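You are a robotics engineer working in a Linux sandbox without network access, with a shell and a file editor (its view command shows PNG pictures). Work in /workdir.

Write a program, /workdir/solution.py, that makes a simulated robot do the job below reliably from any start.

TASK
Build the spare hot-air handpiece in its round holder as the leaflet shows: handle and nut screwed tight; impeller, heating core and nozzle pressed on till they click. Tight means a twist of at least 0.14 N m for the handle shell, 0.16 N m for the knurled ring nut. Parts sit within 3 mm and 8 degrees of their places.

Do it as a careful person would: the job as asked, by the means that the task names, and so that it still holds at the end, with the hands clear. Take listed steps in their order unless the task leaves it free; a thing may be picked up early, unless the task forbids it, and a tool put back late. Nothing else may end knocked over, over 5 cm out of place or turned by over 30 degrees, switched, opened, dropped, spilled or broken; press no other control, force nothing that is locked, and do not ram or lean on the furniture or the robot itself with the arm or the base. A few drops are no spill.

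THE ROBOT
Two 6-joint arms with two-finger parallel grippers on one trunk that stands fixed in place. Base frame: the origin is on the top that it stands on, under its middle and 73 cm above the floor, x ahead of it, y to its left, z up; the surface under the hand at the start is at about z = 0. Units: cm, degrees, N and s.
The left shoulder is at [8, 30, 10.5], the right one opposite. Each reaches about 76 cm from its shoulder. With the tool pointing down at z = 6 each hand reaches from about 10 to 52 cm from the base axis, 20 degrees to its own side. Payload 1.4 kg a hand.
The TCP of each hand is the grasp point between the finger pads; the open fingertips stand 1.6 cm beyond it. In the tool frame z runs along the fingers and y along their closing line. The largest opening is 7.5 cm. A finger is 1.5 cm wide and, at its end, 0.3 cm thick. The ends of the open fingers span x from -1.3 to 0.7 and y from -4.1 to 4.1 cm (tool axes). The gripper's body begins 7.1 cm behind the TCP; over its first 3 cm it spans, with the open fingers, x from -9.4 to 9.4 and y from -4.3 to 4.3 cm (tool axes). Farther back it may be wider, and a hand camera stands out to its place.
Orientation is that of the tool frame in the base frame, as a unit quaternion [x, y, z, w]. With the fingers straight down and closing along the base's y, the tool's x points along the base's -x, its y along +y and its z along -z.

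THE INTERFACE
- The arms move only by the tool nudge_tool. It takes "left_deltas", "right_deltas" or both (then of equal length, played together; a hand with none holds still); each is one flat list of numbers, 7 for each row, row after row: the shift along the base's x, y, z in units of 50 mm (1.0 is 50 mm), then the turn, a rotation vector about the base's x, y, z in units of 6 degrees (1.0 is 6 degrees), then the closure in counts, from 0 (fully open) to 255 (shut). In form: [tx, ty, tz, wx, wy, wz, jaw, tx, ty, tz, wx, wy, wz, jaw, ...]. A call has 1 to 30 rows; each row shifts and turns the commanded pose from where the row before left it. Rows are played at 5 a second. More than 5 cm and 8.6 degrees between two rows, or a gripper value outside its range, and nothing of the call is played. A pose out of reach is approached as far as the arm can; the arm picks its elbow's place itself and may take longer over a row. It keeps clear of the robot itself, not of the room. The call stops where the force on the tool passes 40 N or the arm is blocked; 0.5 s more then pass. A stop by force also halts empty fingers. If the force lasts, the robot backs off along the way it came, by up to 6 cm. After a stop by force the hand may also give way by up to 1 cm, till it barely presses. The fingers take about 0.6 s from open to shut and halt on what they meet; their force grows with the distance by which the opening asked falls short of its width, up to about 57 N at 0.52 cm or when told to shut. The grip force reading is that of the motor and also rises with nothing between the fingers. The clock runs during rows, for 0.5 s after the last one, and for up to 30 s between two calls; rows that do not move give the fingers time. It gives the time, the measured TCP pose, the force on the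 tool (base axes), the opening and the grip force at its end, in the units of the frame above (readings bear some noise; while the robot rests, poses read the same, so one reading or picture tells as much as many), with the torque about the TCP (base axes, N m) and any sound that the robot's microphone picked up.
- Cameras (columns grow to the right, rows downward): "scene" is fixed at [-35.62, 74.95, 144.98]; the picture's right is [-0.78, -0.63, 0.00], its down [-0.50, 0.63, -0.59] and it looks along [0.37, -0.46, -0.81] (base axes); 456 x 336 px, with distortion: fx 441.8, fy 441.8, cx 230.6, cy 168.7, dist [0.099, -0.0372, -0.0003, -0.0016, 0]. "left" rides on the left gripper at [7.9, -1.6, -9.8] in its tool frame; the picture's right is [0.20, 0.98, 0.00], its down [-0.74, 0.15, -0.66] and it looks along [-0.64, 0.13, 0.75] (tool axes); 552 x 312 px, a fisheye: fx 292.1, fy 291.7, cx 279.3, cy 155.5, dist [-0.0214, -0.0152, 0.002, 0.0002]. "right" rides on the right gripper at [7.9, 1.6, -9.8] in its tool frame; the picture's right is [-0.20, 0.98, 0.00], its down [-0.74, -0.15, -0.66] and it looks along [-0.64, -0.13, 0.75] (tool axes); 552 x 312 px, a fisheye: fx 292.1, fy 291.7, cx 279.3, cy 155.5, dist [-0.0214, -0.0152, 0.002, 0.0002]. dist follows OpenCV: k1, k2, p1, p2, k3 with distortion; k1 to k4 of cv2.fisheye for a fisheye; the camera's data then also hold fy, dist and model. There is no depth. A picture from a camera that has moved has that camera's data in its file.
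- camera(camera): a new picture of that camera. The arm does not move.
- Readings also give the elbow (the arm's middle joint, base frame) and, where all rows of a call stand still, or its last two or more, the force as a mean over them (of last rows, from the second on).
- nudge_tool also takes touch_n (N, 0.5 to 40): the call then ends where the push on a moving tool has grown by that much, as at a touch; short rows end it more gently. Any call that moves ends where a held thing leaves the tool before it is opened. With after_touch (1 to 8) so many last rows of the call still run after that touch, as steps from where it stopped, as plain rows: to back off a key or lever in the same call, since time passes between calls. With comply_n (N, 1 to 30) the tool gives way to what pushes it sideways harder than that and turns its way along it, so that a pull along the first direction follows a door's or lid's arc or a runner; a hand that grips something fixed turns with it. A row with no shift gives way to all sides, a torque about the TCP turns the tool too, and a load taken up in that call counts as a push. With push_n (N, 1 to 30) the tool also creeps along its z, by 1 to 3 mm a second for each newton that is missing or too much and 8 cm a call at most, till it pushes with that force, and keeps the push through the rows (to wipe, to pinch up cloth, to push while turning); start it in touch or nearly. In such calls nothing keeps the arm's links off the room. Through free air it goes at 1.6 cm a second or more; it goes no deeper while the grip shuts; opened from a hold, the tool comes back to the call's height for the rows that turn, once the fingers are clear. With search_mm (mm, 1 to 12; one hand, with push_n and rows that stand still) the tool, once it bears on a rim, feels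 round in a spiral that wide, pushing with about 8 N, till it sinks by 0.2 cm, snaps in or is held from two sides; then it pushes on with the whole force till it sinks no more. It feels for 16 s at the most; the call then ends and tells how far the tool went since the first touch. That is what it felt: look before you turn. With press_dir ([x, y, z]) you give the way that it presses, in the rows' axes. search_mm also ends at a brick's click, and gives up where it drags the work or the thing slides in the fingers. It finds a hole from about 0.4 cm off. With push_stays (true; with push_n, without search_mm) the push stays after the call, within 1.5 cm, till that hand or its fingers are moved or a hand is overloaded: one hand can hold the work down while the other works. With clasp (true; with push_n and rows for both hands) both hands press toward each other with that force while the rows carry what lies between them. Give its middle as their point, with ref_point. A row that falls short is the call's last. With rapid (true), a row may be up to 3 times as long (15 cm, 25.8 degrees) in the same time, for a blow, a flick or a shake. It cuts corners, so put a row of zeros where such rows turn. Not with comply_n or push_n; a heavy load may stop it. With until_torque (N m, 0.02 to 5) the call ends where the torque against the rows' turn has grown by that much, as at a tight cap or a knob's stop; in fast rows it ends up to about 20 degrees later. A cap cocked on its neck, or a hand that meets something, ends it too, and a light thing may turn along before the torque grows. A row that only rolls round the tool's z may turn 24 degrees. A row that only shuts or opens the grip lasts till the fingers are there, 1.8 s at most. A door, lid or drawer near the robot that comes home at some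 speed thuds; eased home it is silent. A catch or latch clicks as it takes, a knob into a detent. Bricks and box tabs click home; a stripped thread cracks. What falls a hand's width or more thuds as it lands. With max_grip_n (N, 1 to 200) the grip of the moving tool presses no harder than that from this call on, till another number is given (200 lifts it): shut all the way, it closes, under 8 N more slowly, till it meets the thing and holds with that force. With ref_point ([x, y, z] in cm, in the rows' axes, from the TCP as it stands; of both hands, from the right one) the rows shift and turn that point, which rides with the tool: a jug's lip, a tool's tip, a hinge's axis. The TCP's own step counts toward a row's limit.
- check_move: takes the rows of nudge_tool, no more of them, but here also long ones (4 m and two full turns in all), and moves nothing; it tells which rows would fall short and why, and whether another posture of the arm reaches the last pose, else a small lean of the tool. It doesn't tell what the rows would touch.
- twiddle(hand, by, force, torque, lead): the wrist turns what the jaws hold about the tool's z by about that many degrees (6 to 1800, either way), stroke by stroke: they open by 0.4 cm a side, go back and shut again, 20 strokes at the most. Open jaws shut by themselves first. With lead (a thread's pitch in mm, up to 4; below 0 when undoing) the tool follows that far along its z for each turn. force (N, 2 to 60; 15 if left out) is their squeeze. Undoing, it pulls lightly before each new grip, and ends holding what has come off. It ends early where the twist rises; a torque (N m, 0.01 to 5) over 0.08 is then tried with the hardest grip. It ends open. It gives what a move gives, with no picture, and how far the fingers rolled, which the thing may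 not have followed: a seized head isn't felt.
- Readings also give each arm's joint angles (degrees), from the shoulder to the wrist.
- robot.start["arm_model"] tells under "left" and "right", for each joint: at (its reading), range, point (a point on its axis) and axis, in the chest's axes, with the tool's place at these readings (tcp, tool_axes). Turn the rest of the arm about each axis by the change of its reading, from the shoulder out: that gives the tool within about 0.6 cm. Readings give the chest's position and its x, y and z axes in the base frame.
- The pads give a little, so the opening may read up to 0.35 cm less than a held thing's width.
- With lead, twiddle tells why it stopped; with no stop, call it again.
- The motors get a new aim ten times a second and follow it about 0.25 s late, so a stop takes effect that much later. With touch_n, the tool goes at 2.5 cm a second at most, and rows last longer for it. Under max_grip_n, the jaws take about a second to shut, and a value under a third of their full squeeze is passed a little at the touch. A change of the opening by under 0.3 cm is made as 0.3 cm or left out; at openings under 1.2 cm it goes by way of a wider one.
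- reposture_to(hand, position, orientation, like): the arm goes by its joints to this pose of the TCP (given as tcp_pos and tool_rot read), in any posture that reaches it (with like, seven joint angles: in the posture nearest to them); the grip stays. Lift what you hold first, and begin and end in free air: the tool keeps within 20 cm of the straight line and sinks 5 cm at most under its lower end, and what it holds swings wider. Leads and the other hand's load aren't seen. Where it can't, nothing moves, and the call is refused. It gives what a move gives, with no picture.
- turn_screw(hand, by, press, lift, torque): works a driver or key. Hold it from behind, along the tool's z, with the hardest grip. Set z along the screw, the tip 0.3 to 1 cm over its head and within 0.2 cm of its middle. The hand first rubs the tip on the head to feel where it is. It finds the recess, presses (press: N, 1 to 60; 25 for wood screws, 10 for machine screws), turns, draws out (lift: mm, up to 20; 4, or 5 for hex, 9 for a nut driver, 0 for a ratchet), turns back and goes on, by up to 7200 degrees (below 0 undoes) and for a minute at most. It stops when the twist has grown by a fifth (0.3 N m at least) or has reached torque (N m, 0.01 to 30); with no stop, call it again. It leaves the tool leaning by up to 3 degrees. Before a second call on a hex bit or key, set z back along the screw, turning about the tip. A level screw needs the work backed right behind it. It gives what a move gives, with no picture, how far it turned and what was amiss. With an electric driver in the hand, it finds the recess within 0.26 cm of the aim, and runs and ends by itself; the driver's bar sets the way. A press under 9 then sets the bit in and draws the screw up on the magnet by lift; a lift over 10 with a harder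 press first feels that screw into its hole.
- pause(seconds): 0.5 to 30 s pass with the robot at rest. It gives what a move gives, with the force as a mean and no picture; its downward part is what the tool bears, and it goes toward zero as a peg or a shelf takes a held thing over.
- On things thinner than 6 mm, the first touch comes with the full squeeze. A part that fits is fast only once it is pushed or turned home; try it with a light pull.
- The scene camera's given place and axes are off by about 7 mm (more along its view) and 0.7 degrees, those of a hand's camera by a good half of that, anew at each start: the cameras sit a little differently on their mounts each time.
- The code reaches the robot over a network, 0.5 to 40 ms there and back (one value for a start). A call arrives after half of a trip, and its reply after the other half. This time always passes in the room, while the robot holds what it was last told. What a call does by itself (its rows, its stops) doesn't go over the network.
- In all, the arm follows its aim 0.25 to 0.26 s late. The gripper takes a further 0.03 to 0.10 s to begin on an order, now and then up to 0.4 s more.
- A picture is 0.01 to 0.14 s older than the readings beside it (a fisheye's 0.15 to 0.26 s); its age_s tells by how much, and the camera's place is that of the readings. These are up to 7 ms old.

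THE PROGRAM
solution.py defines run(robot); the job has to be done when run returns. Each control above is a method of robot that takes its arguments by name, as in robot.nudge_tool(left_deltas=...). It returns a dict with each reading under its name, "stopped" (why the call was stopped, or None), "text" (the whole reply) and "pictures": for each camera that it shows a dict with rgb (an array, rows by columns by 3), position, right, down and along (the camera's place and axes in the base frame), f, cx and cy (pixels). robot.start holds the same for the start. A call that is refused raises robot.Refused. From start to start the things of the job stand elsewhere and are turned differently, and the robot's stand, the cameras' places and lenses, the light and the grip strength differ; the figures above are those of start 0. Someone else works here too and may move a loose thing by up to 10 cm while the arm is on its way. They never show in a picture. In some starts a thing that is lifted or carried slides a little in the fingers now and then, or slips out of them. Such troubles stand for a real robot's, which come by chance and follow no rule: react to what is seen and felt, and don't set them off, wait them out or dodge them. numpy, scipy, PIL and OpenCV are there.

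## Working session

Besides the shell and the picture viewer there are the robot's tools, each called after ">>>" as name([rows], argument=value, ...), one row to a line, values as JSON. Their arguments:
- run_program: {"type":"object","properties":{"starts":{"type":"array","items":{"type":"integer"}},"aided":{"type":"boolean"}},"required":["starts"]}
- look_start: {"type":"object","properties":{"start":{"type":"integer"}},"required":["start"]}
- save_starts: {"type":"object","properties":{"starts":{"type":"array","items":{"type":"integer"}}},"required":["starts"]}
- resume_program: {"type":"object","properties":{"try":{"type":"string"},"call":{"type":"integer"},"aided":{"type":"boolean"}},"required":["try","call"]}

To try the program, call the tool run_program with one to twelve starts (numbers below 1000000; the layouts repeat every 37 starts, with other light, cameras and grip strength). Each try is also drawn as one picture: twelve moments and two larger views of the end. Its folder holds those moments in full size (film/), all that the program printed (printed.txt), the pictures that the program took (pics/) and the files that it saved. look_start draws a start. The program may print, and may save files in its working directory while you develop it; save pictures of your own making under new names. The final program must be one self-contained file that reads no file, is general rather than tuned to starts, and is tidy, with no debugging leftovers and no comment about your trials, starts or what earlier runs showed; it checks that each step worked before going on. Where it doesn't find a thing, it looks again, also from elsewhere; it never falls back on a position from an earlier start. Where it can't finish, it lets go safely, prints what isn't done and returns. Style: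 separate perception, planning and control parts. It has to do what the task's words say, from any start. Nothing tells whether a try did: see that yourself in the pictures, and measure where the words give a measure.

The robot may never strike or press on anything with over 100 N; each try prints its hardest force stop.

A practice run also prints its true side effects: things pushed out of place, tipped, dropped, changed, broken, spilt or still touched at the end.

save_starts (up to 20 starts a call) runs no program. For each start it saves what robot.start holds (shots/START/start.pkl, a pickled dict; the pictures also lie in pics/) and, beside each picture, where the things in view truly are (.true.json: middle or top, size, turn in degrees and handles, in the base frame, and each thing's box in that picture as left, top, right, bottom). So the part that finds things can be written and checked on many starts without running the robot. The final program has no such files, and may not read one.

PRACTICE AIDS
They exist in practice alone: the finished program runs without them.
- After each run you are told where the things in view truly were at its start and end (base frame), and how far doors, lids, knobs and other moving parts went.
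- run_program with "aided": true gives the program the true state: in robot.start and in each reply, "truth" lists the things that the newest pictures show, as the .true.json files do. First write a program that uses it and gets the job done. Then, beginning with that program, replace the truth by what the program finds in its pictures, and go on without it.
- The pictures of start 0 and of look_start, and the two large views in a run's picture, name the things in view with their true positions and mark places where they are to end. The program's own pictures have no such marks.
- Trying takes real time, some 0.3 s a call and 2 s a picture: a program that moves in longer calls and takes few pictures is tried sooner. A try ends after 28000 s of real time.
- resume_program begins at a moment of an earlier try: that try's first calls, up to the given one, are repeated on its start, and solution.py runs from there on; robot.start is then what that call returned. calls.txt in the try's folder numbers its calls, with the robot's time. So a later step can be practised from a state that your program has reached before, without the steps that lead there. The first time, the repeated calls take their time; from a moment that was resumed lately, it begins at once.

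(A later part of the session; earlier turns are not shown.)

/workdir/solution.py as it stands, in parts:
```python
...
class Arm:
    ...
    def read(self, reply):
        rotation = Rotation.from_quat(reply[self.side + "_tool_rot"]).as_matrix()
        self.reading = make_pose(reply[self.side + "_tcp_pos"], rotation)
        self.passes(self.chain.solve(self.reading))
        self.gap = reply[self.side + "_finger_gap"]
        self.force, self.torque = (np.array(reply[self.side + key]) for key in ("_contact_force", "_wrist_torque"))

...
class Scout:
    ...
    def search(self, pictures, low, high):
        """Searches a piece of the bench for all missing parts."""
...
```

>>> run_program(starts=[234,235,236,237,238,239,240,241,242,243,244,245], aided=false)

```text
start 234: the program ran to its end; ended at 1402 s after 974 calls; force stops 0; side effects: none; picture: runs/052_start234/film.png
truly, at the start (base frame, cm): blower drum middle [33.1, 23.8, 2.0], turned 96.0 degrees; blower motor middle [15.6, 19.4, 2.6], turned 133.0 degrees; yellow damper ring middle [40.0, 13.3, 1.4], turned -10.0 degrees; blue grip sleeve middle [26.0, 12.8, 2.5], turned 58.0 degrees; red trim ring middle [32.6, 40.0, 0.6], turned 11.0 degrees; mica sleeve middle [43.0, 7.1, 2.5], turned 176.0 degrees; steel barrel middle [10.1, -15.8, 3.7], turned -138.0 degrees; orange insulating ring middle [42.7, 20.0, 0.4], turned -1.0 degrees; perforated heat guard middle [28.0, -3.3, 1.6], turned 73.0 degrees; white impeller middle [52.3, 32.4, 0.7], turned 121.0 degrees; handle shell middle [13.2, 8.6, 2.3], turned -16.0 degrees; ceramic heating core middle [16.5, -31.9, 0.9], turned -178.0 degrees; knurled ring nut middle [25.6, 2.7, 1.4], turned -2.0 degrees; brass nozzle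 middle [40.9, -13.3, 1.1], turned -42.0 degrees; scrap tray middle [26.5, -36.5, 0.9], turned -90.0 degrees; leaflet middle [49.4, -47.0, 13.3], turned -90.0 degrees
truly, at the end (base frame, cm): blower drum middle [31.9, 4.0, 2.8], turned -92.0 degrees; blue grip sleeve middle [33.0, 3.9, 10.9], turned 44.0 degrees; red trim ring middle [33.0, 3.9, 14.0], turned -49.0 degrees; steel barrel middle [33.0, 4.0, 19.7], turned -90.0 degrees; perforated heat guard middle [33.0, 4.0, 19.3], turned 74.0 degrees; handle shell middle [33.0, 3.9, 10.4], turned 28.0 degrees; knurled ring nut middle [33.0, 3.9, 16.3], turned 19.0 degrees; brass nozzle middle [33.0, 4.0, 24.1], turned 170.0 degrees; scrap tray middle [26.5, -36.5, 0.9], turned -90.0 degrees; new blue charging board middle [23.0, -47.5, 1.8], turned -90.0 degrees; white rest block middle [23.0, -47.5, 0.7], turned -90.0 degrees; orange back cover middle [19.5, -57.5, 3.4], turned -90.0 degrees; leaflet middle [49.4, -47.0, 13.3], turned -90.0 degrees
Trying again, as a part is not where it was.

start 235: the program ran to its end; ended at 1478 s after 1036 calls; force stops 0; side effects: none; picture: runs/052_start235/film.png
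truly, at the start (base frame, cm): blower drum middle [41.8, 25.6, 2.0], turned 62.0 degrees; blower motor middle [16.2, 18.8, 2.6], turned -72.0 degrees; yellow damper ring middle [28.8, 28.5, 1.4], turned -158.0 degrees; blue grip sleeve middle [43.6, 17.2, 2.5], turned 67.0 degrees; red trim ring middle [28.8, -15.2, 0.6], turned 178.0 degrees; mica sleeve middle [42.6, -14.1, 2.5], turned -138.0 degrees; steel barrel middle [21.9, -18.9, 3.7], turned -27.0 degrees; orange insulating ring middle [27.7, -21.1, 0.4], turned -61.0 degrees; perforated heat guard middle [35.6, -22.6, 1.6], turned 146.0 degrees; white impeller middle [25.5, 36.6, 0.7], turned 146.0 degrees; handle shell middle [26.7, 2.6, 2.7], turned 65.0 degrees; ceramic heating core middle [43.2, -4.2, 0.9], turned -113.0 degrees; knurled ring nut middle [13.2, -17.3, 1.4], turned -27.0 degrees; brass nozzle middle [12.3, 4.2, 1.1], turned -126.0 degrees; scrap tray middle [26.5, -36.5, 0.9], turned -90.0 degrees; leaflet middle [49.4, -47.0, 13.3], turned -90.0 degrees
truly, at the end (base frame, cm): blower drum middle [32.0, 4.0, 2.8], turned -92.0 degrees; blue grip sleeve middle [33.0, 3.9, 10.9], turned 39.0 degrees; red trim ring middle [33.0, 4.0, 14.0], turned -167.0 degrees; steel barrel middle [33.0, 3.9, 19.7], turned 9.0 degrees; perforated heat guard middle [33.1, 3.9, 19.3], turned -170.0 degrees; handle shell middle [33.0, 3.9, 10.4], turned -52.0 degrees; knurled ring nut middle [33.0, 3.9, 16.3], turned 43.0 degrees; brass nozzle middle [33.0, 3.9, 24.1], turned 136.0 degrees; scrap tray middle [26.5, -36.5, 0.9], turned -90.0 degrees; new blue charging board middle [23.0, -47.5, 1.8], turned -90.0 degrees; white rest block middle [23.0, -47.5, 0.7], turned -90.0 degrees; orange back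 cover middle [19.5, -57.5, 3.4], turned -90.0 degrees; leaflet middle [49.4, -47.0, 13.3], turned -90.0 degrees
Trying again, as the drum sits too badly in the hand.
Trying again, as a part is not where it was.
Trying again, as a part is not where it was.

start 236: the program ran to its end; ended at 1376 s after 969 calls; force stops 0; side effects: none; picture: runs/052_start236/film.png
truly, at the start (base frame, cm): blower drum middle [14.4, 11.7, 2.0], turned 44.0 degrees; blower motor middle [23.3, 15.9, 2.6], turned 25.0 degrees; yellow damper ring middle [24.2, 9.9, 1.4], turned -24.0 degrees; blue grip sleeve middle [25.1, -3.2, 2.5], turned -24.0 degrees; red trim ring middle [15.9, -0.5, 0.6], turned 154.0 degrees; mica sleeve middle [43.0, -15.1, 2.5], turned 62.0 degrees; steel barrel middle [35.0, -37.4, 3.7], turned 69.0 degrees; orange insulating ring middle [42.5, -8.7, 0.4], turned 0.0 degrees; perforated heat guard middle [5.0, -15.5, 1.6], turned -34.0 degrees; white impeller middle [44.7, 16.7, 0.7], turned -3.0 degrees; handle shell middle [32.1, 22.8, 2.3], turned -30.0 degrees; ceramic heating core middle [40.9, 5.0, 0.9], turned 39.0 degrees; knurled ring nut middle [17.2, -24.9, 1.4], turned -169.0 degrees; brass nozzle middle [28.4, -16.4, 1.1], turned -169.0 degrees; scrap tray middle [26.5, -46.5, 0.9], turned -90.0 degrees; leaflet middle [59.6, -9.7, 13.3], turned -91.0 degrees
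truly, at the end (base frame, cm): blower drum middle [32.0, -6.0, 2.8], turned -92.0 degrees; blue grip sleeve middle [33.1, -6.0, 10.9], turned -23.0 degrees; red trim ring middle [33.0, -6.0, 14.0], turned 124.0 degrees; steel barrel middle [33.1, -6.0, 19.7], turned 129.0 degrees; perforated heat guard middle [33.1, -6.0, 19.3], turned 42.0 degrees; handle shell middle [33.0, -6.1, 10.4], turned -62.0 degrees; knurled ring nut middle [33.0, -6.1, 16.3], turned -88.0 degrees; brass nozzle middle [33.1, -6.0, 24.1], turned 149.0 degrees; scrap tray middle [26.5, -46.5, 0.9], turned -90.0 degrees; new blue charging board middle [23.0, -57.5, 1.8], turned -90.0 degrees; white rest block middle [23.0, -57.5, 0.7], turned -90.0 degrees; leaflet middle [49.4, -57.0, 13.3], turned -90.0 degrees; orange back cover middle [19.5, -67.5, 3.4], turned -90.0 degrees; leaflet middle [59.6, -9.7, 13.3], turned -91.0 degrees
Trying again, as a part is not where it was.

start 237: the program ran to its end; ended at 1394 s after 970 calls; force stops 0; side effects: none; picture: runs/052_start237/film.png
truly, at the start (base frame, cm): blower drum middle [22.4, 19.6, 2.0], turned -23.0 degrees; blower motor middle [29.4, 37.1, 2.6], turned 0.0 degrees; yellow damper ring middle [16.4, 30.3, 1.4], turned -105.0 degrees; blue grip sleeve middle [11.0, 46.8, 2.5], turned -36.0 degrees; red trim ring middle [40.0, 51.2, 0.6], turned 34.0 degrees; mica sleeve middle [11.4, 2.8, 2.5], turned 65.0 degrees; steel barrel middle [23.0, -11.2, 3.7], turned 135.0 degrees; orange insulating ring middle [33.6, -16.3, 0.4], turned 58.0 degrees; perforated heat guard middle [9.3, 10.5, 1.6], turned -46.0 degrees; white impeller middle [36.1, 38.8, 0.7], turned 176.0 degrees; handle shell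 middle [32.1, 23.2, 2.3], turned -25.0 degrees; ceramic heating core middle [41.8, 12.2, 0.9], turned 134.0 degrees; knurled ring nut middle [37.5, 0.9, 1.4], turned -113.0 degrees; brass nozzle middle [30.1, 6.7, 1.1], turned 120.0 degrees; leaflet middle [49.4, -37.0, 13.3], turned -90.0 degrees; scrap tray middle [26.5, -26.5, 0.9], turned -90.0 degrees
truly, at the end (base frame, cm): blower drum middle [32.0, 14.0, 2.8], turned -92.0 degrees; blue grip sleeve middle [33.0, 13.9, 10.9], turned -172.0 degrees; red trim ring middle [33.0, 13.9, 14.0], turned -27.0 degrees; steel barrel middle [33.0, 13.9, 19.7], turned 179.0 degrees; perforated heat guard middle [32.9, 13.9, 19.3], turned -30.0 degrees; handle shell middle [33.0, 13.9, 10.4], turned -62.0 degrees; knurled ring nut middle [33.0, 13.9, 16.3], turned -106.0 degrees; brass nozzle middle [33.0, 13.9, 24.1], turned -124.0 degrees; new blue charging board middle [23.0, -37.5, 1.8], turned -90.0 degrees; white rest block middle [23.0, -37.5, 0.7], turned -90.0 degrees; orange back cover middle [19.5, -47.5, 3.4], turned -90.0 degrees; scrap tray middle [26.5, -26.5, 0.9], turned -90.0 degrees; leaflet middle [49.4, -37.0, 13.3], turned -90.0 degrees; green round cell middle [24.2, -69.6, 3.7], turned -90.0 degrees; green round cell middle [19.8, -69.6, 3.7], turned -90.0 degrees; yellow cell spacer middle [6.5, -68.0, 1.1], turned -90.0 degrees

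start 238: the program ran to its end; ended at 1393 s after 971 calls; force stops 0; side effects: none; picture: runs/052_start238/film.png
truly, at the start (base frame, cm): blower drum middle [20.8, -29.9, 2.0], turned -111.0 degrees; blower motor middle [32.5, -25.4, 2.6], turned -114.0 degrees; yellow damper ring middle [18.1, -7.4, 1.4], turned -28.0 degrees; blue grip sleeve middle [38.2, 15.6, 2.5], turned 71.0 degrees; red trim ring middle [36.1, 3.0, 0.6], turned 170.0 degrees; mica sleeve middle [25.3, -19.3, 2.5], turned -107.0 degrees; steel barrel middle [39.5, -29.4, 3.7], turned 148.0 degrees; orange insulating ring middle [37.8, -4.3, 0.4], turned -138.0 degrees; perforated heat guard middle [37.7, -15.8, 1.6], turned 82.0 degrees; white impeller middle [14.0, 20.1, 0.7], turned -85.0 degrees; handle shell middle [11.6, 5.7, 2.3], turned -62.0 degrees; ceramic heating core middle [24.8, 6.8, 0.9], turned -22.0 degrees; knurled ring nut middle [25.9, -3.5, 1.4], turned 34.0 degrees; brass nozzle middle [19.0, -13.8, 1.1], turned 16.0 degrees; leaflet middle [53.9, -16.2, 13.3], turned -91.0 degrees; scrap tray middle [21.5, -51.5, 0.9], turned -90.0 degrees
truly, at the end (base frame, cm): blower drum middle [27.0, -11.0, 2.8], turned -92.0 degrees; blue grip sleeve middle [28.0, -11.1, 10.9], turned 41.0 degrees; red trim ring middle [28.0, -11.0, 14.0], turned 155.0 degrees; steel barrel middle [28.0, -11.0, 19.7], turned -167.0 degrees; perforated heat guard middle [28.0, -11.0, 19.3], turned 83.0 degrees; handle shell middle [28.0, -11.1, 10.4], turned 66.0 degrees; knurled ring nut middle [28.0, -11.1, 16.3], turned 36.0 degrees; brass nozzle middle [28.1, -11.0, 24.1], turned -2.0 degrees; scrap tray middle [21.5, -51.5, 0.9], turned -90.0 degrees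; leaflet middle [44.4, -62.0, 13.3], turned -90.0 degrees; new blue charging board middle [18.0, -62.5, 1.8], turned -90.0 degrees; white rest block middle [18.0, -62.5, 0.7], turned -90.0 degrees; leaflet middle [53.9, -16.2, 13.3], turned -91.0 degrees; orange back cover middle [14.5, -72.5, 3.4], turned -90.0 degrees
Trying again, as the handle slipped out of the left hand.

start 239: the program ran to its end; ended at 1340 s after 947 calls; force stops 0; side effects: none; picture: runs/052_start239/film.png
truly, at the start (base frame, cm): blower drum middle [22.4, 7.7, 2.0], turned 118.0 degrees; blower motor middle [32.3, 22.7, 2.6], turned -95.0 degrees; yellow damper ring middle [10.4, 10.2, 1.4], turned 156.0 degrees; blue grip sleeve middle [41.7, 23.1, 2.5], turned 138.0 degrees; red trim ring middle [26.4, 20.4, 0.6], turned -106.0 degrees; mica sleeve middle [41.4, -18.7, 2.5], turned -91.0 degrees; steel barrel middle [21.5, -21.0, 3.7], turned 137.0 degrees; orange insulating ring middle [20.5, -5.4, 0.4], turned 168.0 degrees; perforated heat guard middle [29.4, -6.8, 1.6], turned -104.0 degrees; white impeller middle [29.3, 31.3, 0.7], turned 152.0 degrees; handle shell middle [38.1, 12.0, 2.3], turned -28.0 degrees; ceramic heating core middle [42.7, -0.9, 0.9], turned 24.0 degrees; knurled ring nut middle [28.6, -14.0, 1.4], turned 38.0 degrees; brass nozzle middle [37.0, -10.0, 1.1], turned 164.0 degrees; scrap tray middle [26.5, -36.5, 0.9], turned -90.0 degrees; leaflet middle [49.5, -47.0, 13.3], turned -90.0 degrees
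truly, at the end (base frame, cm): blower drum middle [32.0, 4.0, 2.8], turned -93.0 degrees; blue grip sleeve middle [33.0, 4.0, 10.9], turned 106.0 degrees; red trim ring middle [33.0, 3.9, 14.0], turned -122.0 degrees; steel barrel middle [33.0, 3.9, 19.7], turned 168.0 degrees; perforated heat guard middle [33.0, 3.9, 19.3], turned -95.0 degrees; handle shell middle [33.0, 3.9, 10.4], turned 27.0 degrees; knurled ring nut middle [33.0, 3.9, 16.3], turned 55.0 degrees; brass nozzle middle [33.0, 3.9, 24.1], turned 67.0 degrees; scrap tray middle [26.5, -36.5, 0.9], turned -90.0 degrees; new blue charging board middle [23.0, -47.5, 1.8], turned -90.0 degrees; white rest block middle [23.0, -47.5, 0.7], turned -90.0 degrees; orange back cover middle [19.5, -57.5, 3.4], turned -90.0 degrees; leaflet middle [49.5, -47.0, 13.3], turned -90.0 degrees
Trying again, as a part is not where it was.

start 240: the program ran to its end; ended at 1393 s after 976 calls; force stops 0; side effects: none; picture: runs/052_start240/film.png
truly, at the start (base frame, cm): blower drum middle [35.9, 27.9, 2.0], turned 86.0 degrees; blower motor middle [13.3, 0.7, 2.6], turned 58.0 degrees; yellow damper ring middle [23.6, 2.0, 1.4], turned -65.0 degrees; blue grip sleeve middle [25.3, 22.5, 2.5], turned 71.0 degrees; red trim ring middle [36.8, 3.9, 0.6], turned -136.0 degrees; mica sleeve middle [35.6, 10.7, 2.5], turned -11.0 degrees; steel barrel middle [24.2, -6.3, 3.7], turned 138.0 degrees; orange insulating ring middle [15.9, -10.2, 0.4], turned 98.0 degrees; perforated heat guard middle [42.6, -9.7, 1.6], turned 6.0 degrees; white impeller middle [34.7, -15.2, 0.7], turned 147.0 degrees; handle shell middle [49.1, 23.6, 2.3], turned -120.0 degrees; ceramic heating core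 middle [22.2, -13.4, 0.9], turned -105.0 degrees; knurled ring nut middle [34.9, -25.8, 1.4], turned 72.0 degrees; brass nozzle middle [15.1, -32.9, 1.1], turned 88.0 degrees; scrap tray middle [26.5, -46.5, 0.9], turned -90.0 degrees; leaflet middle [59.0, -9.8, 13.3], turned -83.0 degrees
truly, at the end (base frame, cm): blower drum middle [32.0, -6.0, 2.8], turned -92.0 degrees; blue grip sleeve middle [33.1, -6.1, 10.9], turned 56.0 degrees; red trim ring middle [33.0, -6.0, 14.0], turned -150.0 degrees; steel barrel middle [33.1, -6.0, 19.7], turned 122.0 degrees; perforated heat guard middle [33.1, -6.0, 19.3], turned 8.0 degrees; handle shell middle [33.0, -6.1, 10.4], turned -76.0 degrees; knurled ring nut middle [33.0, -6.1, 16.3], turned 123.0 degrees; brass nozzle middle [33.1, -6.0, 24.1], turned 25.0 degrees; scrap tray middle [26.5, -46.5, 0.9], turned -90.0 degrees; new blue charging board middle [23.0, -57.5, 1.8], turned -90.0 degrees; white rest block middle [23.0, -57.5, 0.7], turned -90.0 degrees; leaflet middle [49.4, -57.0, 13.3], turned -90.0 degrees; orange back cover middle [19.5, -67.5, 3.4], turned -90.0 degrees; leaflet middle [59.0, -9.8, 13.3], turned -83.0 degrees

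start 241: the program ran to its end; ended at 1452 s after 1006 calls; force stops 0; side effects: none; picture: runs/052_start241/film.png
truly, at the start (base frame, cm): blower drum middle [17.1, 8.9, 2.0], turned -168.0 degrees; blower motor middle [19.2, -6.2, 2.6], turned 26.0 degrees; yellow damper ring middle [17.2, 35.8, 1.4], turned -102.0 degrees; blue grip sleeve middle [24.5, 37.8, 2.5], turned -127.0 degrees; red trim ring middle [44.3, 2.1, 0.6], turned -27.0 degrees; mica sleeve middle [11.8, -12.4, 2.5], turned 38.0 degrees; steel barrel middle [36.8, -10.9, 3.7], turned 58.0 degrees; orange insulating ring middle [39.8, 9.9, 0.4], turned -64.0 degrees; perforated heat guard middle [10.2, -4.0, 1.6], turned -161.0 degrees; white impeller middle [38.2, 38.1, 0.7], turned -86.0 degrees; handle shell middle [39.2, 20.4, 2.3], turned -27.0 degrees; ceramic heating core middle [36.4, 0.3, 0.9], turned 132.0 degrees; knurled ring nut middle [28.8, 5.0, 1.4], turned -149.0 degrees; brass nozzle middle [26.5, -6.5, 1.1], turned 114.0 degrees; leaflet middle [49.4, -37.0, 13.3], turned -90.0 degrees; scrap tray middle [26.5, -26.5, 0.9], turned -90.0 degrees
truly, at the end (base frame, cm): blower drum middle [32.0, 14.0, 2.8], turned -92.0 degrees; blue grip sleeve middle [33.0, 13.9, 10.9], turned 146.0 degrees; red trim ring middle [33.0, 14.0, 14.0], turned -40.0 degrees; steel barrel middle [33.1, 13.9, 19.7], turned 89.0 degrees; perforated heat guard middle [33.1, 13.9, 19.3], turned -70.0 degrees; handle shell middle [33.0, 13.9, 10.4], turned -77.0 degrees; knurled ring nut middle [33.0, 13.9, 16.3], turned -128.0 degrees; brass nozzle middle [33.1, 13.9, 24.1], turned -129.0 degrees; new blue charging board middle [23.0, -37.5, 1.8], turned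 -90.0 degrees; white rest block middle [23.0, -37.5, 0.7], turned -90.0 degrees; orange back cover middle [19.5, -47.5, 3.4], turned -90.0 degrees; scrap tray middle [26.5, -26.5, 0.9], turned -90.0 degrees; leaflet middle [49.4, -37.0, 13.3], turned -90.0 degrees; green round cell middle [24.2, -69.6, 3.7], turned -90.0 degrees; green round cell middle [19.8, -69.6, 3.7], turned -90.0 degrees; leaflet middle [61.3, 21.6, 13.3], turned -85.0 degrees
Trying again, as the motor sits too badly in the hand.
Trying again, as a part is not where it was.

start 242: the program ran to its end; ended at 1345 s after 948 calls; force stops 0; side effects: none; picture: runs/052_start242/film.png
truly, at the start (base frame, cm): blower drum middle [41.8, 4.4, 2.0], turned 126.0 degrees; blower motor middle [33.0, -2.0, 2.6], turned 8.0 degrees; yellow damper ring middle [31.9, 29.6, 1.4], turned 53.0 degrees; blue grip sleeve middle [39.6, 20.7, 2.5], turned -142.0 degrees; red trim ring middle [49.0, 39.9, 0.6], turned 94.0 degrees; mica sleeve middle [11.8, 17.7, 2.5], turned 143.0 degrees; steel barrel middle [24.0, -12.5, 3.7], turned 4.0 degrees; orange insulating ring middle [20.2, 21.3, 0.4], turned 91.0 degrees; perforated heat guard middle [17.7, -3.6, 1.6], turned 55.0 degrees; white impeller middle [24.7, 9.1, 0.7], turned 173.0 degrees; handle shell middle [18.1, 45.7, 2.3], turned -32.0 degrees; ceramic heating core middle [28.6, 0.2, 0.9], turned 86.0 degrees; knurled ring nut middle [31.7, -10.2, 1.4], turned 99.0 degrees; brass nozzle middle [9.7, 11.3, 1.1], turned 17.0 degrees; leaflet middle [49.5, -37.0, 13.3], turned -90.0 degrees; scrap tray middle [26.5, -26.5, 0.9], turned -90.0 degrees
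truly, at the end (base frame, cm): blower drum middle [32.0, 14.0, 2.8], turned -92.0 degrees; blue grip sleeve middle [33.0, 13.9, 10.9], turned -142.0 degrees; red trim ring middle [33.0, 13.9, 14.0], turned 49.0 degrees; steel barrel middle [33.0, 13.9, 19.7], turned 61.0 degrees; perforated heat guard middle [33.0, 13.9, 19.3], turned 87.0 degrees; handle shell middle [33.0, 13.9, 10.4], turned -32.0 degrees; knurled ring nut middle [33.0, 13.9, 16.3], turned 133.0 degrees; brass nozzle middle [33.0, 13.9, 24.1], turned 153.0 degrees; new blue charging board middle [23.0, -37.5, 1.8], turned -90.0 degrees; white rest block middle [23.0, -37.5, 0.7], turned -90.0 degrees; orange back cover middle [19.5, -47.5, 3.4], turned -90.0 degrees; scrap tray middle [26.5, -26.5, 0.9], turned -90.0 degrees; leaflet middle [49.5, -37.0, 13.3], turned -90.0 degrees; green round cell middle [24.2, -69.6, 3.7], turned -90.0 degrees; green round cell middle [19.8, -69.6, 3.7], turned -90.0 degrees; yellow cell spacer middle [6.5, -68.0, 1.1], turned -90.0 degrees

start 243: the program ran to its end; ended at 1404 s after 976 calls; force stops 0; side effects: none; picture: runs/052_start243/film.png
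truly, at the start (base frame, cm): blower drum middle [18.9, 5.7, 2.0], turned -119.0 degrees; blower motor middle [35.3, 2.0, 2.6], turned -31.0 degrees; yellow damper ring middle [33.5, 10.3, 1.4], turned -7.0 degrees; blue grip sleeve middle [43.3, 9.7, 2.5], turned 77.0 degrees; red trim ring middle [40.8, 1.8, 0.6], turned 94.0 degrees; mica sleeve middle [24.0, -2.1, 2.5], turned -180.0 degrees; steel barrel middle [27.0, -23.5, 3.7], turned 38.0 degrees; orange insulating ring middle [22.3, -31.3, 0.4], turned 27.0 degrees; perforated heat guard middle [50.3, -29.9, 1.6], turned 175.0 degrees; white impeller middle [13.7, 18.1, 0.7], turned 8.0 degrees; handle shell middle [27.0, 33.9, 2.3], turned 134.0 degrees; ceramic heating core middle [34.2, -13.5, 0.9], turned -8.0 degrees; knurled ring nut middle [37.8, -21.1, 1.4], turned -180.0 degrees; brass nozzle middle [22.3, -10.9, 1.1], turned -134.0 degrees; scrap tray middle [26.5, -46.5, 0.9], turned -90.0 degrees; leaflet middle [49.4, -57.0, 13.3], turned -90.0 degrees
truly, at the end (base frame, cm): blower drum middle [32.0, -6.0, 2.8], turned -92.0 degrees; blue grip sleeve middle [33.0, -6.1, 10.9], turned 48.0 degrees; red trim ring middle [33.0, -6.1, 14.0], turned 64.0 degrees; steel barrel middle [33.0, -6.1, 19.7], turned 40.0 degrees; perforated heat guard middle [33.1, -6.1, 19.3], turned -95.0 degrees; handle shell middle [33.0, -6.1, 10.4], turned -45.0 degrees; knurled ring nut middle [33.0, -6.1, 16.3], turned -144.0 degrees; brass nozzle middle [33.1, -6.1, 24.1], turned 96.0 degrees; scrap tray middle [26.5, -46.5, 0.9], turned -90.0 degrees; new blue charging board middle [23.0, -57.5, 1.8], turned -90.0 degrees; white rest block middle [23.0, -57.5, 0.7], turned -90.0 degrees; leaflet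 middle [49.4, -57.0, 13.3], turned -90.0 degrees; orange back cover middle [19.5, -67.5, 3.4], turned -90.0 degrees

start 244: the program ran to its end; ended at 1490 s after 1014 calls; force stops 0; side effects: none; picture: runs/052_start244/film.png
truly, at the start (base frame, cm): blower drum middle [31.3, 16.0, 2.0], turned -178.0 degrees; blower motor middle [27.0, -3.3, 2.6], turned -167.0 degrees; yellow damper ring middle [23.4, 13.6, 1.4], turned -153.0 degrees; blue grip sleeve middle [29.9, 26.2, 2.5], turned 14.0 degrees; red trim ring middle [39.7, 33.2, 0.6], turned -101.0 degrees; mica sleeve middle [33.3, -23.7, 2.5], turned -138.0 degrees; steel barrel middle [19.9, -20.6, 3.7], turned -102.0 degrees; orange insulating ring middle [20.1, 4.3, 0.4], turned -39.0 degrees; perforated heat guard middle [24.7, -12.3, 1.6], turned -2.0 degrees; white impeller middle [30.0, 35.3, 0.7], turned 41.0 degrees; handle shell middle [15.6, 26.6, 2.3], turned 92.0 degrees; ceramic heating core middle [36.2, -15.1, 0.9], turned 175.0 degrees; knurled ring nut middle [35.4, -9.5, 1.4], turned -88.0 degrees; brass nozzle middle [42.6, -3.3, 1.1], turned 94.0 degrees; scrap tray middle [26.5, -36.5, 0.9], turned -90.0 degrees; leaflet middle [49.4, -47.0, 13.3], turned -90.0 degrees
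truly, at the end (base frame, cm): blower drum middle [32.0, 4.0, 2.8], turned -92.0 degrees; blue grip sleeve middle [33.0, 4.0, 10.9], turned -45.0 degrees; red trim ring middle [33.0, 4.0, 14.0], turned -145.0 degrees; steel barrel middle [33.0, 4.0, 19.7], turned -73.0 degrees; perforated heat guard middle [32.9, 4.0, 19.3], turned 27.0 degrees; handle shell middle [33.0, 3.9, 10.4], turned 1.0 degrees; knurled ring nut middle [33.0, 3.9, 16.3], turned -97.0 degrees; brass nozzle middle [33.0, 4.0, 24.1], turned 27.0 degrees; scrap tray middle [26.5, -36.5, 0.9], turned -90.0 degrees; new blue charging board middle [23.0, -47.5, 1.8], turned -90.0 degrees; white rest block middle [23.0, -47.5, 0.7], turned -90.0 degrees; leaflet middle [49.4, -47.0, 13.3], turned -90.0 degrees; orange back cover middle [19.5, -57.5, 3.4], turned -90.0 degrees
Trying again, as the drum slipped out of the left hand.

start 245: the program ran to its end; ended at 1352 s after 937 calls; force stops 0; side effects: none; picture: runs/052_start245/film.png
truly, at the start (base frame, cm): blower drum middle [38.5, -13.7, 2.0], turned -113.0 degrees; blower motor middle [40.0, 7.3, 2.6], turned -101.0 degrees; yellow damper ring middle [12.4, 6.6, 1.4], turned -85.0 degrees; blue grip sleeve middle [27.1, 9.9, 2.5], turned 90.0 degrees; red trim ring middle [13.7, 19.5, 0.6], turned -154.0 degrees; mica sleeve middle [16.1, -18.3, 2.5], turned 115.0 degrees; steel barrel middle [23.7, -30.4, 3.7], turned 26.0 degrees; orange insulating ring middle [15.5, -12.3, 0.4], turned -53.0 degrees; perforated heat guard middle [19.5, -36.4, 1.6], turned -96.0 degrees; white impeller middle [19.0, -0.9, 0.7], turned 61.0 degrees; handle shell middle [41.6, 19.1, 2.3], turned 58.0 degrees; ceramic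 heating core middle [28.0, -36.6, 0.9], turned 166.0 degrees; knurled ring nut middle [42.6, -24.8, 1.4], turned 35.0 degrees; brass nozzle middle [25.7, -13.0, 1.1], turned -38.0 degrees; scrap tray middle [26.5, -46.5, 0.9], turned -90.0 degrees; leaflet middle [49.4, -57.0, 13.3], turned -90.0 degrees
truly, at the end (base frame, cm): blower drum middle [32.0, -6.0, 2.8], turned -92.0 degrees; blue grip sleeve middle [33.1, -6.1, 10.9], turned 75.0 degrees; red trim ring middle [33.0, -6.1, 14.0], turned 102.0 degrees; steel barrel middle [33.1, -6.1, 19.7], turned 54.0 degrees; perforated heat guard middle [33.1, -6.1, 19.3], turned -98.0 degrees; handle shell middle [33.0, -6.1, 10.4], turned -32.0 degrees; knurled ring nut middle [33.0, -6.1, 16.3], turned 84.0 degrees; brass nozzle middle [33.1, -6.1, 24.1], turned 138.0 degrees; scrap tray middle [26.5, -46.5, 0.9], turned -90.0 degrees; new blue charging board middle [23.0, -57.5, 1.8], turned -90.0 degrees; white rest block middle [23.0, -57.5, 0.7], turned -90.0 degrees; leaflet middle [49.4, -57.0, 13.3], turned -90.0 degrees; orange back cover middle [19.5, -67.5, 3.4], turned -90.0 degrees
```

View /workdir/runs/052_start238/film.png

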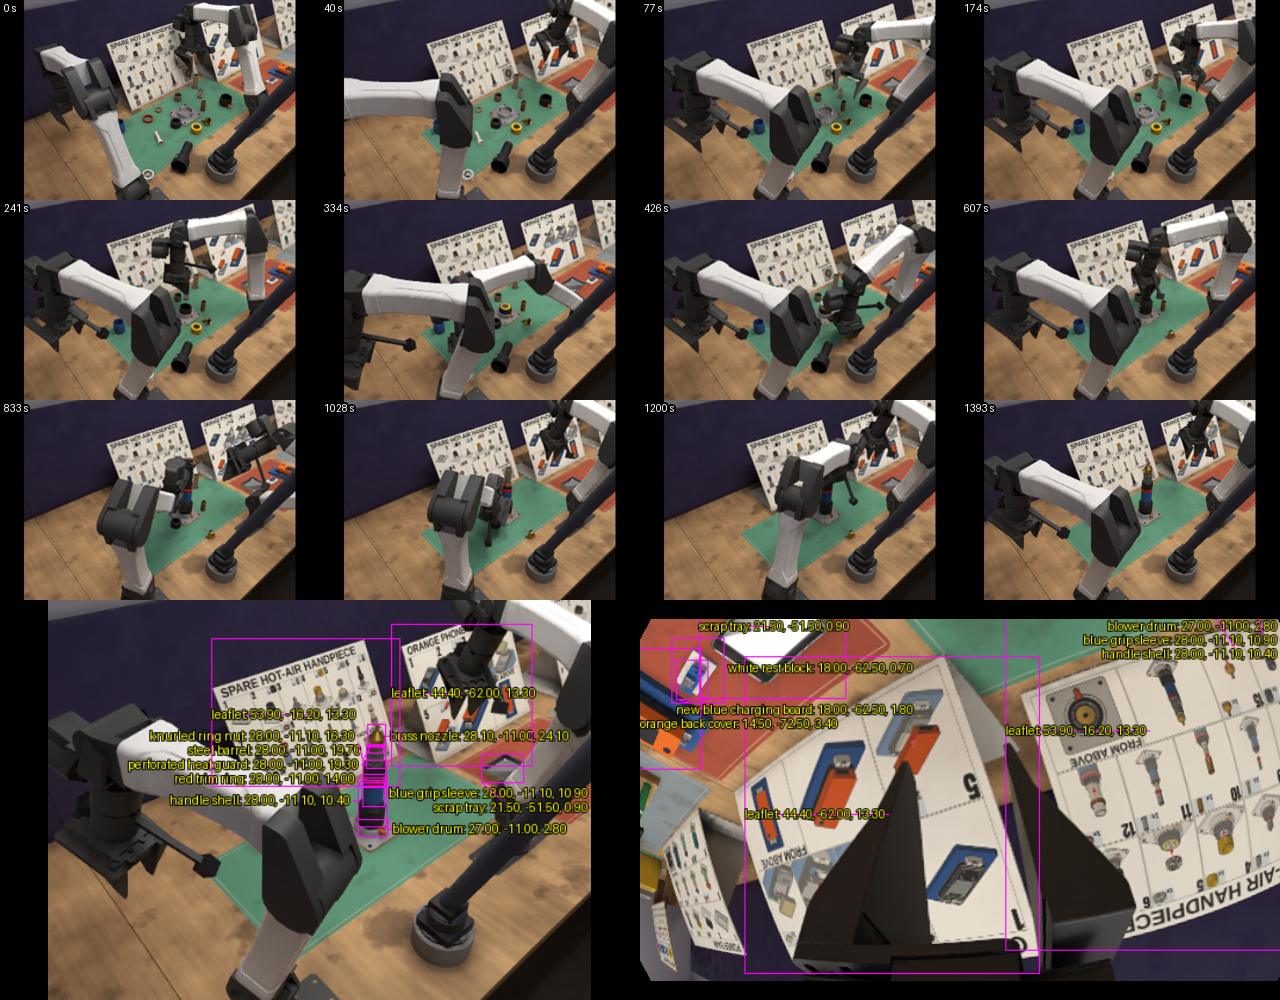

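```bash
cd /workdir; ls runs/052_start238; for d in runs/052_start*; do echo "== $d"; cat $d/printed.txt; done; head -5 runs/052_start238/calls.txt; grep -c . runs/052_start238/calls.txt; grep -i -m8 "click\|torque\|thud\|crack" runs/052_start238/calls.txt | cut -c1-260
```

```text
calls.txt
film
film.png
pics
printed.txt
solution.py
== runs/052_start234
Trying again, as a part is not where it was.
== runs/052_start235
Trying again, as the drum sits too badly in the hand.
Trying again, as a part is not where it was.
Trying again, as a part is not where it was.
== runs/052_start236
Trying again, as a part is not where it was.
== runs/052_start237
== runs/052_start238
Trying again, as the handle slipped out of the left hand.
== runs/052_start239
Trying again, as a part is not where it was.
== runs/052_start240
== runs/052_start241
Trying again, as the motor sits too badly in the hand.
Trying again, as a part is not where it was.
== runs/052_start242
== runs/052_start243
== runs/052_start244
Trying again, as the drum slipped out of the left hand.
== runs/052_start245
1 1.6 s nudge_tool
2 3.3 s nudge_tool
3 5.4 s nudge_tool
4 8.7 s nudge_tool
5 8.7 s camera
971
```

```bash
cd /workdir && cmp solution.py runs/052_start238/solution.py && echo same; python - <<'EOF'
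import tokenize,ast,re
src=open('solution.py').read()
C=[t.string for t in tokenize.generate_tokens(open('solution.py').readline) if t.type==tokenize.COMMENT and not t.string.startswith('# ===')]
print('\n'.join(C))
docs=[ast.get_docstring(n) for n in ast.walk(ast.parse(src)) if isinstance(n,(ast.Module,ast.FunctionDef,ast.ClassDef)) and ast.get_docstring(n)]
print('---'); print(docs[0])
print([d for d in docs if re.search(r'\b(trial|run \d|starts?\b|earlier|debug|practice|tuned)',d)])
print([l.strip() for l in src.splitlines() if 'print(' in l])
EOF
```

```text
same
# Geometry: poses, the arms, the hands and the parts
# N cm per radian that the command is ahead
# A finger in tool axes, with y counted outward from its pad.
# The corners of the piece of the bench that the arms can see, and the robot's trunk and footings on it.
# Perception: pictures, the fit of outlines to their edges, and the arms' calibration
# in 256ths of a level
# Perception: the search for the holder, the parts and the furniture
# Planning: the leaflet's steps, grips, viewpoints and routes
# Heights of a part's foot: at its mouth it begins to slide on or into its guide, at its rest it stops by itself,
# and at its seat it is home. Over its lead-in, just above the mouth, it already passes close round other parts.
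# The stretch of each part's height where the pads may take it.
# An arm, its grip, how it comes at the part, and where it brings it. early is None for a relay on the bench,
# else how far above its rest on the stack the part is let go.
# blocks over the places where a lost part may stand
# whether the stack was seen to lean in its holder
# the arms and tool poses with which the present step has gone wrong
# The robot keeps its hands out of these rounded boxes: the arms' footings, the trunk, and the other arm where it rises.
# a part held far from its foot is hard to steer
# the fingers do not come free by backing off
# The first look round, for the left arm: each pass has the base joint's stations and the other five joints (degrees).
# Control: the arms, and the job done with them
# Besides the setbacks, these come of pictures or postures that give nothing to work on.
# bias: how far the calibration is off hereabouts
# engaged: the fingers are round a part, or on their way there
# the parts that are lost from sight, each with the place where it was last, if there is one
# The pads slip before a thread is harmed under the screwing grip. The last turn is slow, with a firmer one.
# Where to try next, as twists from the place seen, when a part lands on a rim.
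# the arm that was last sent to work somewhere, and its tool pose there
# it is only the joints that stick and slip
# nowhere on the bench, so the stack is the place to look
---
Builds the spare hot-air handpiece in its holder, step by step as the leaflet shows.

The file has four parts: geometry (the robot and the parts), perception, planning and control.
Lengths are in cm, angles in radians unless a name says otherwise, poses are 4 x 4 matrices in the base frame.
["How to screw a part on: the cost, the arm, and its tool poses in the part's frame from a stroke's start to its end."]
['print(f"Stopped, as {setback}. Not done:", ", ".join(step.name for step in STEPS[len(self.done):]))', 'print(f"Trying again, as {setback}.")']
```

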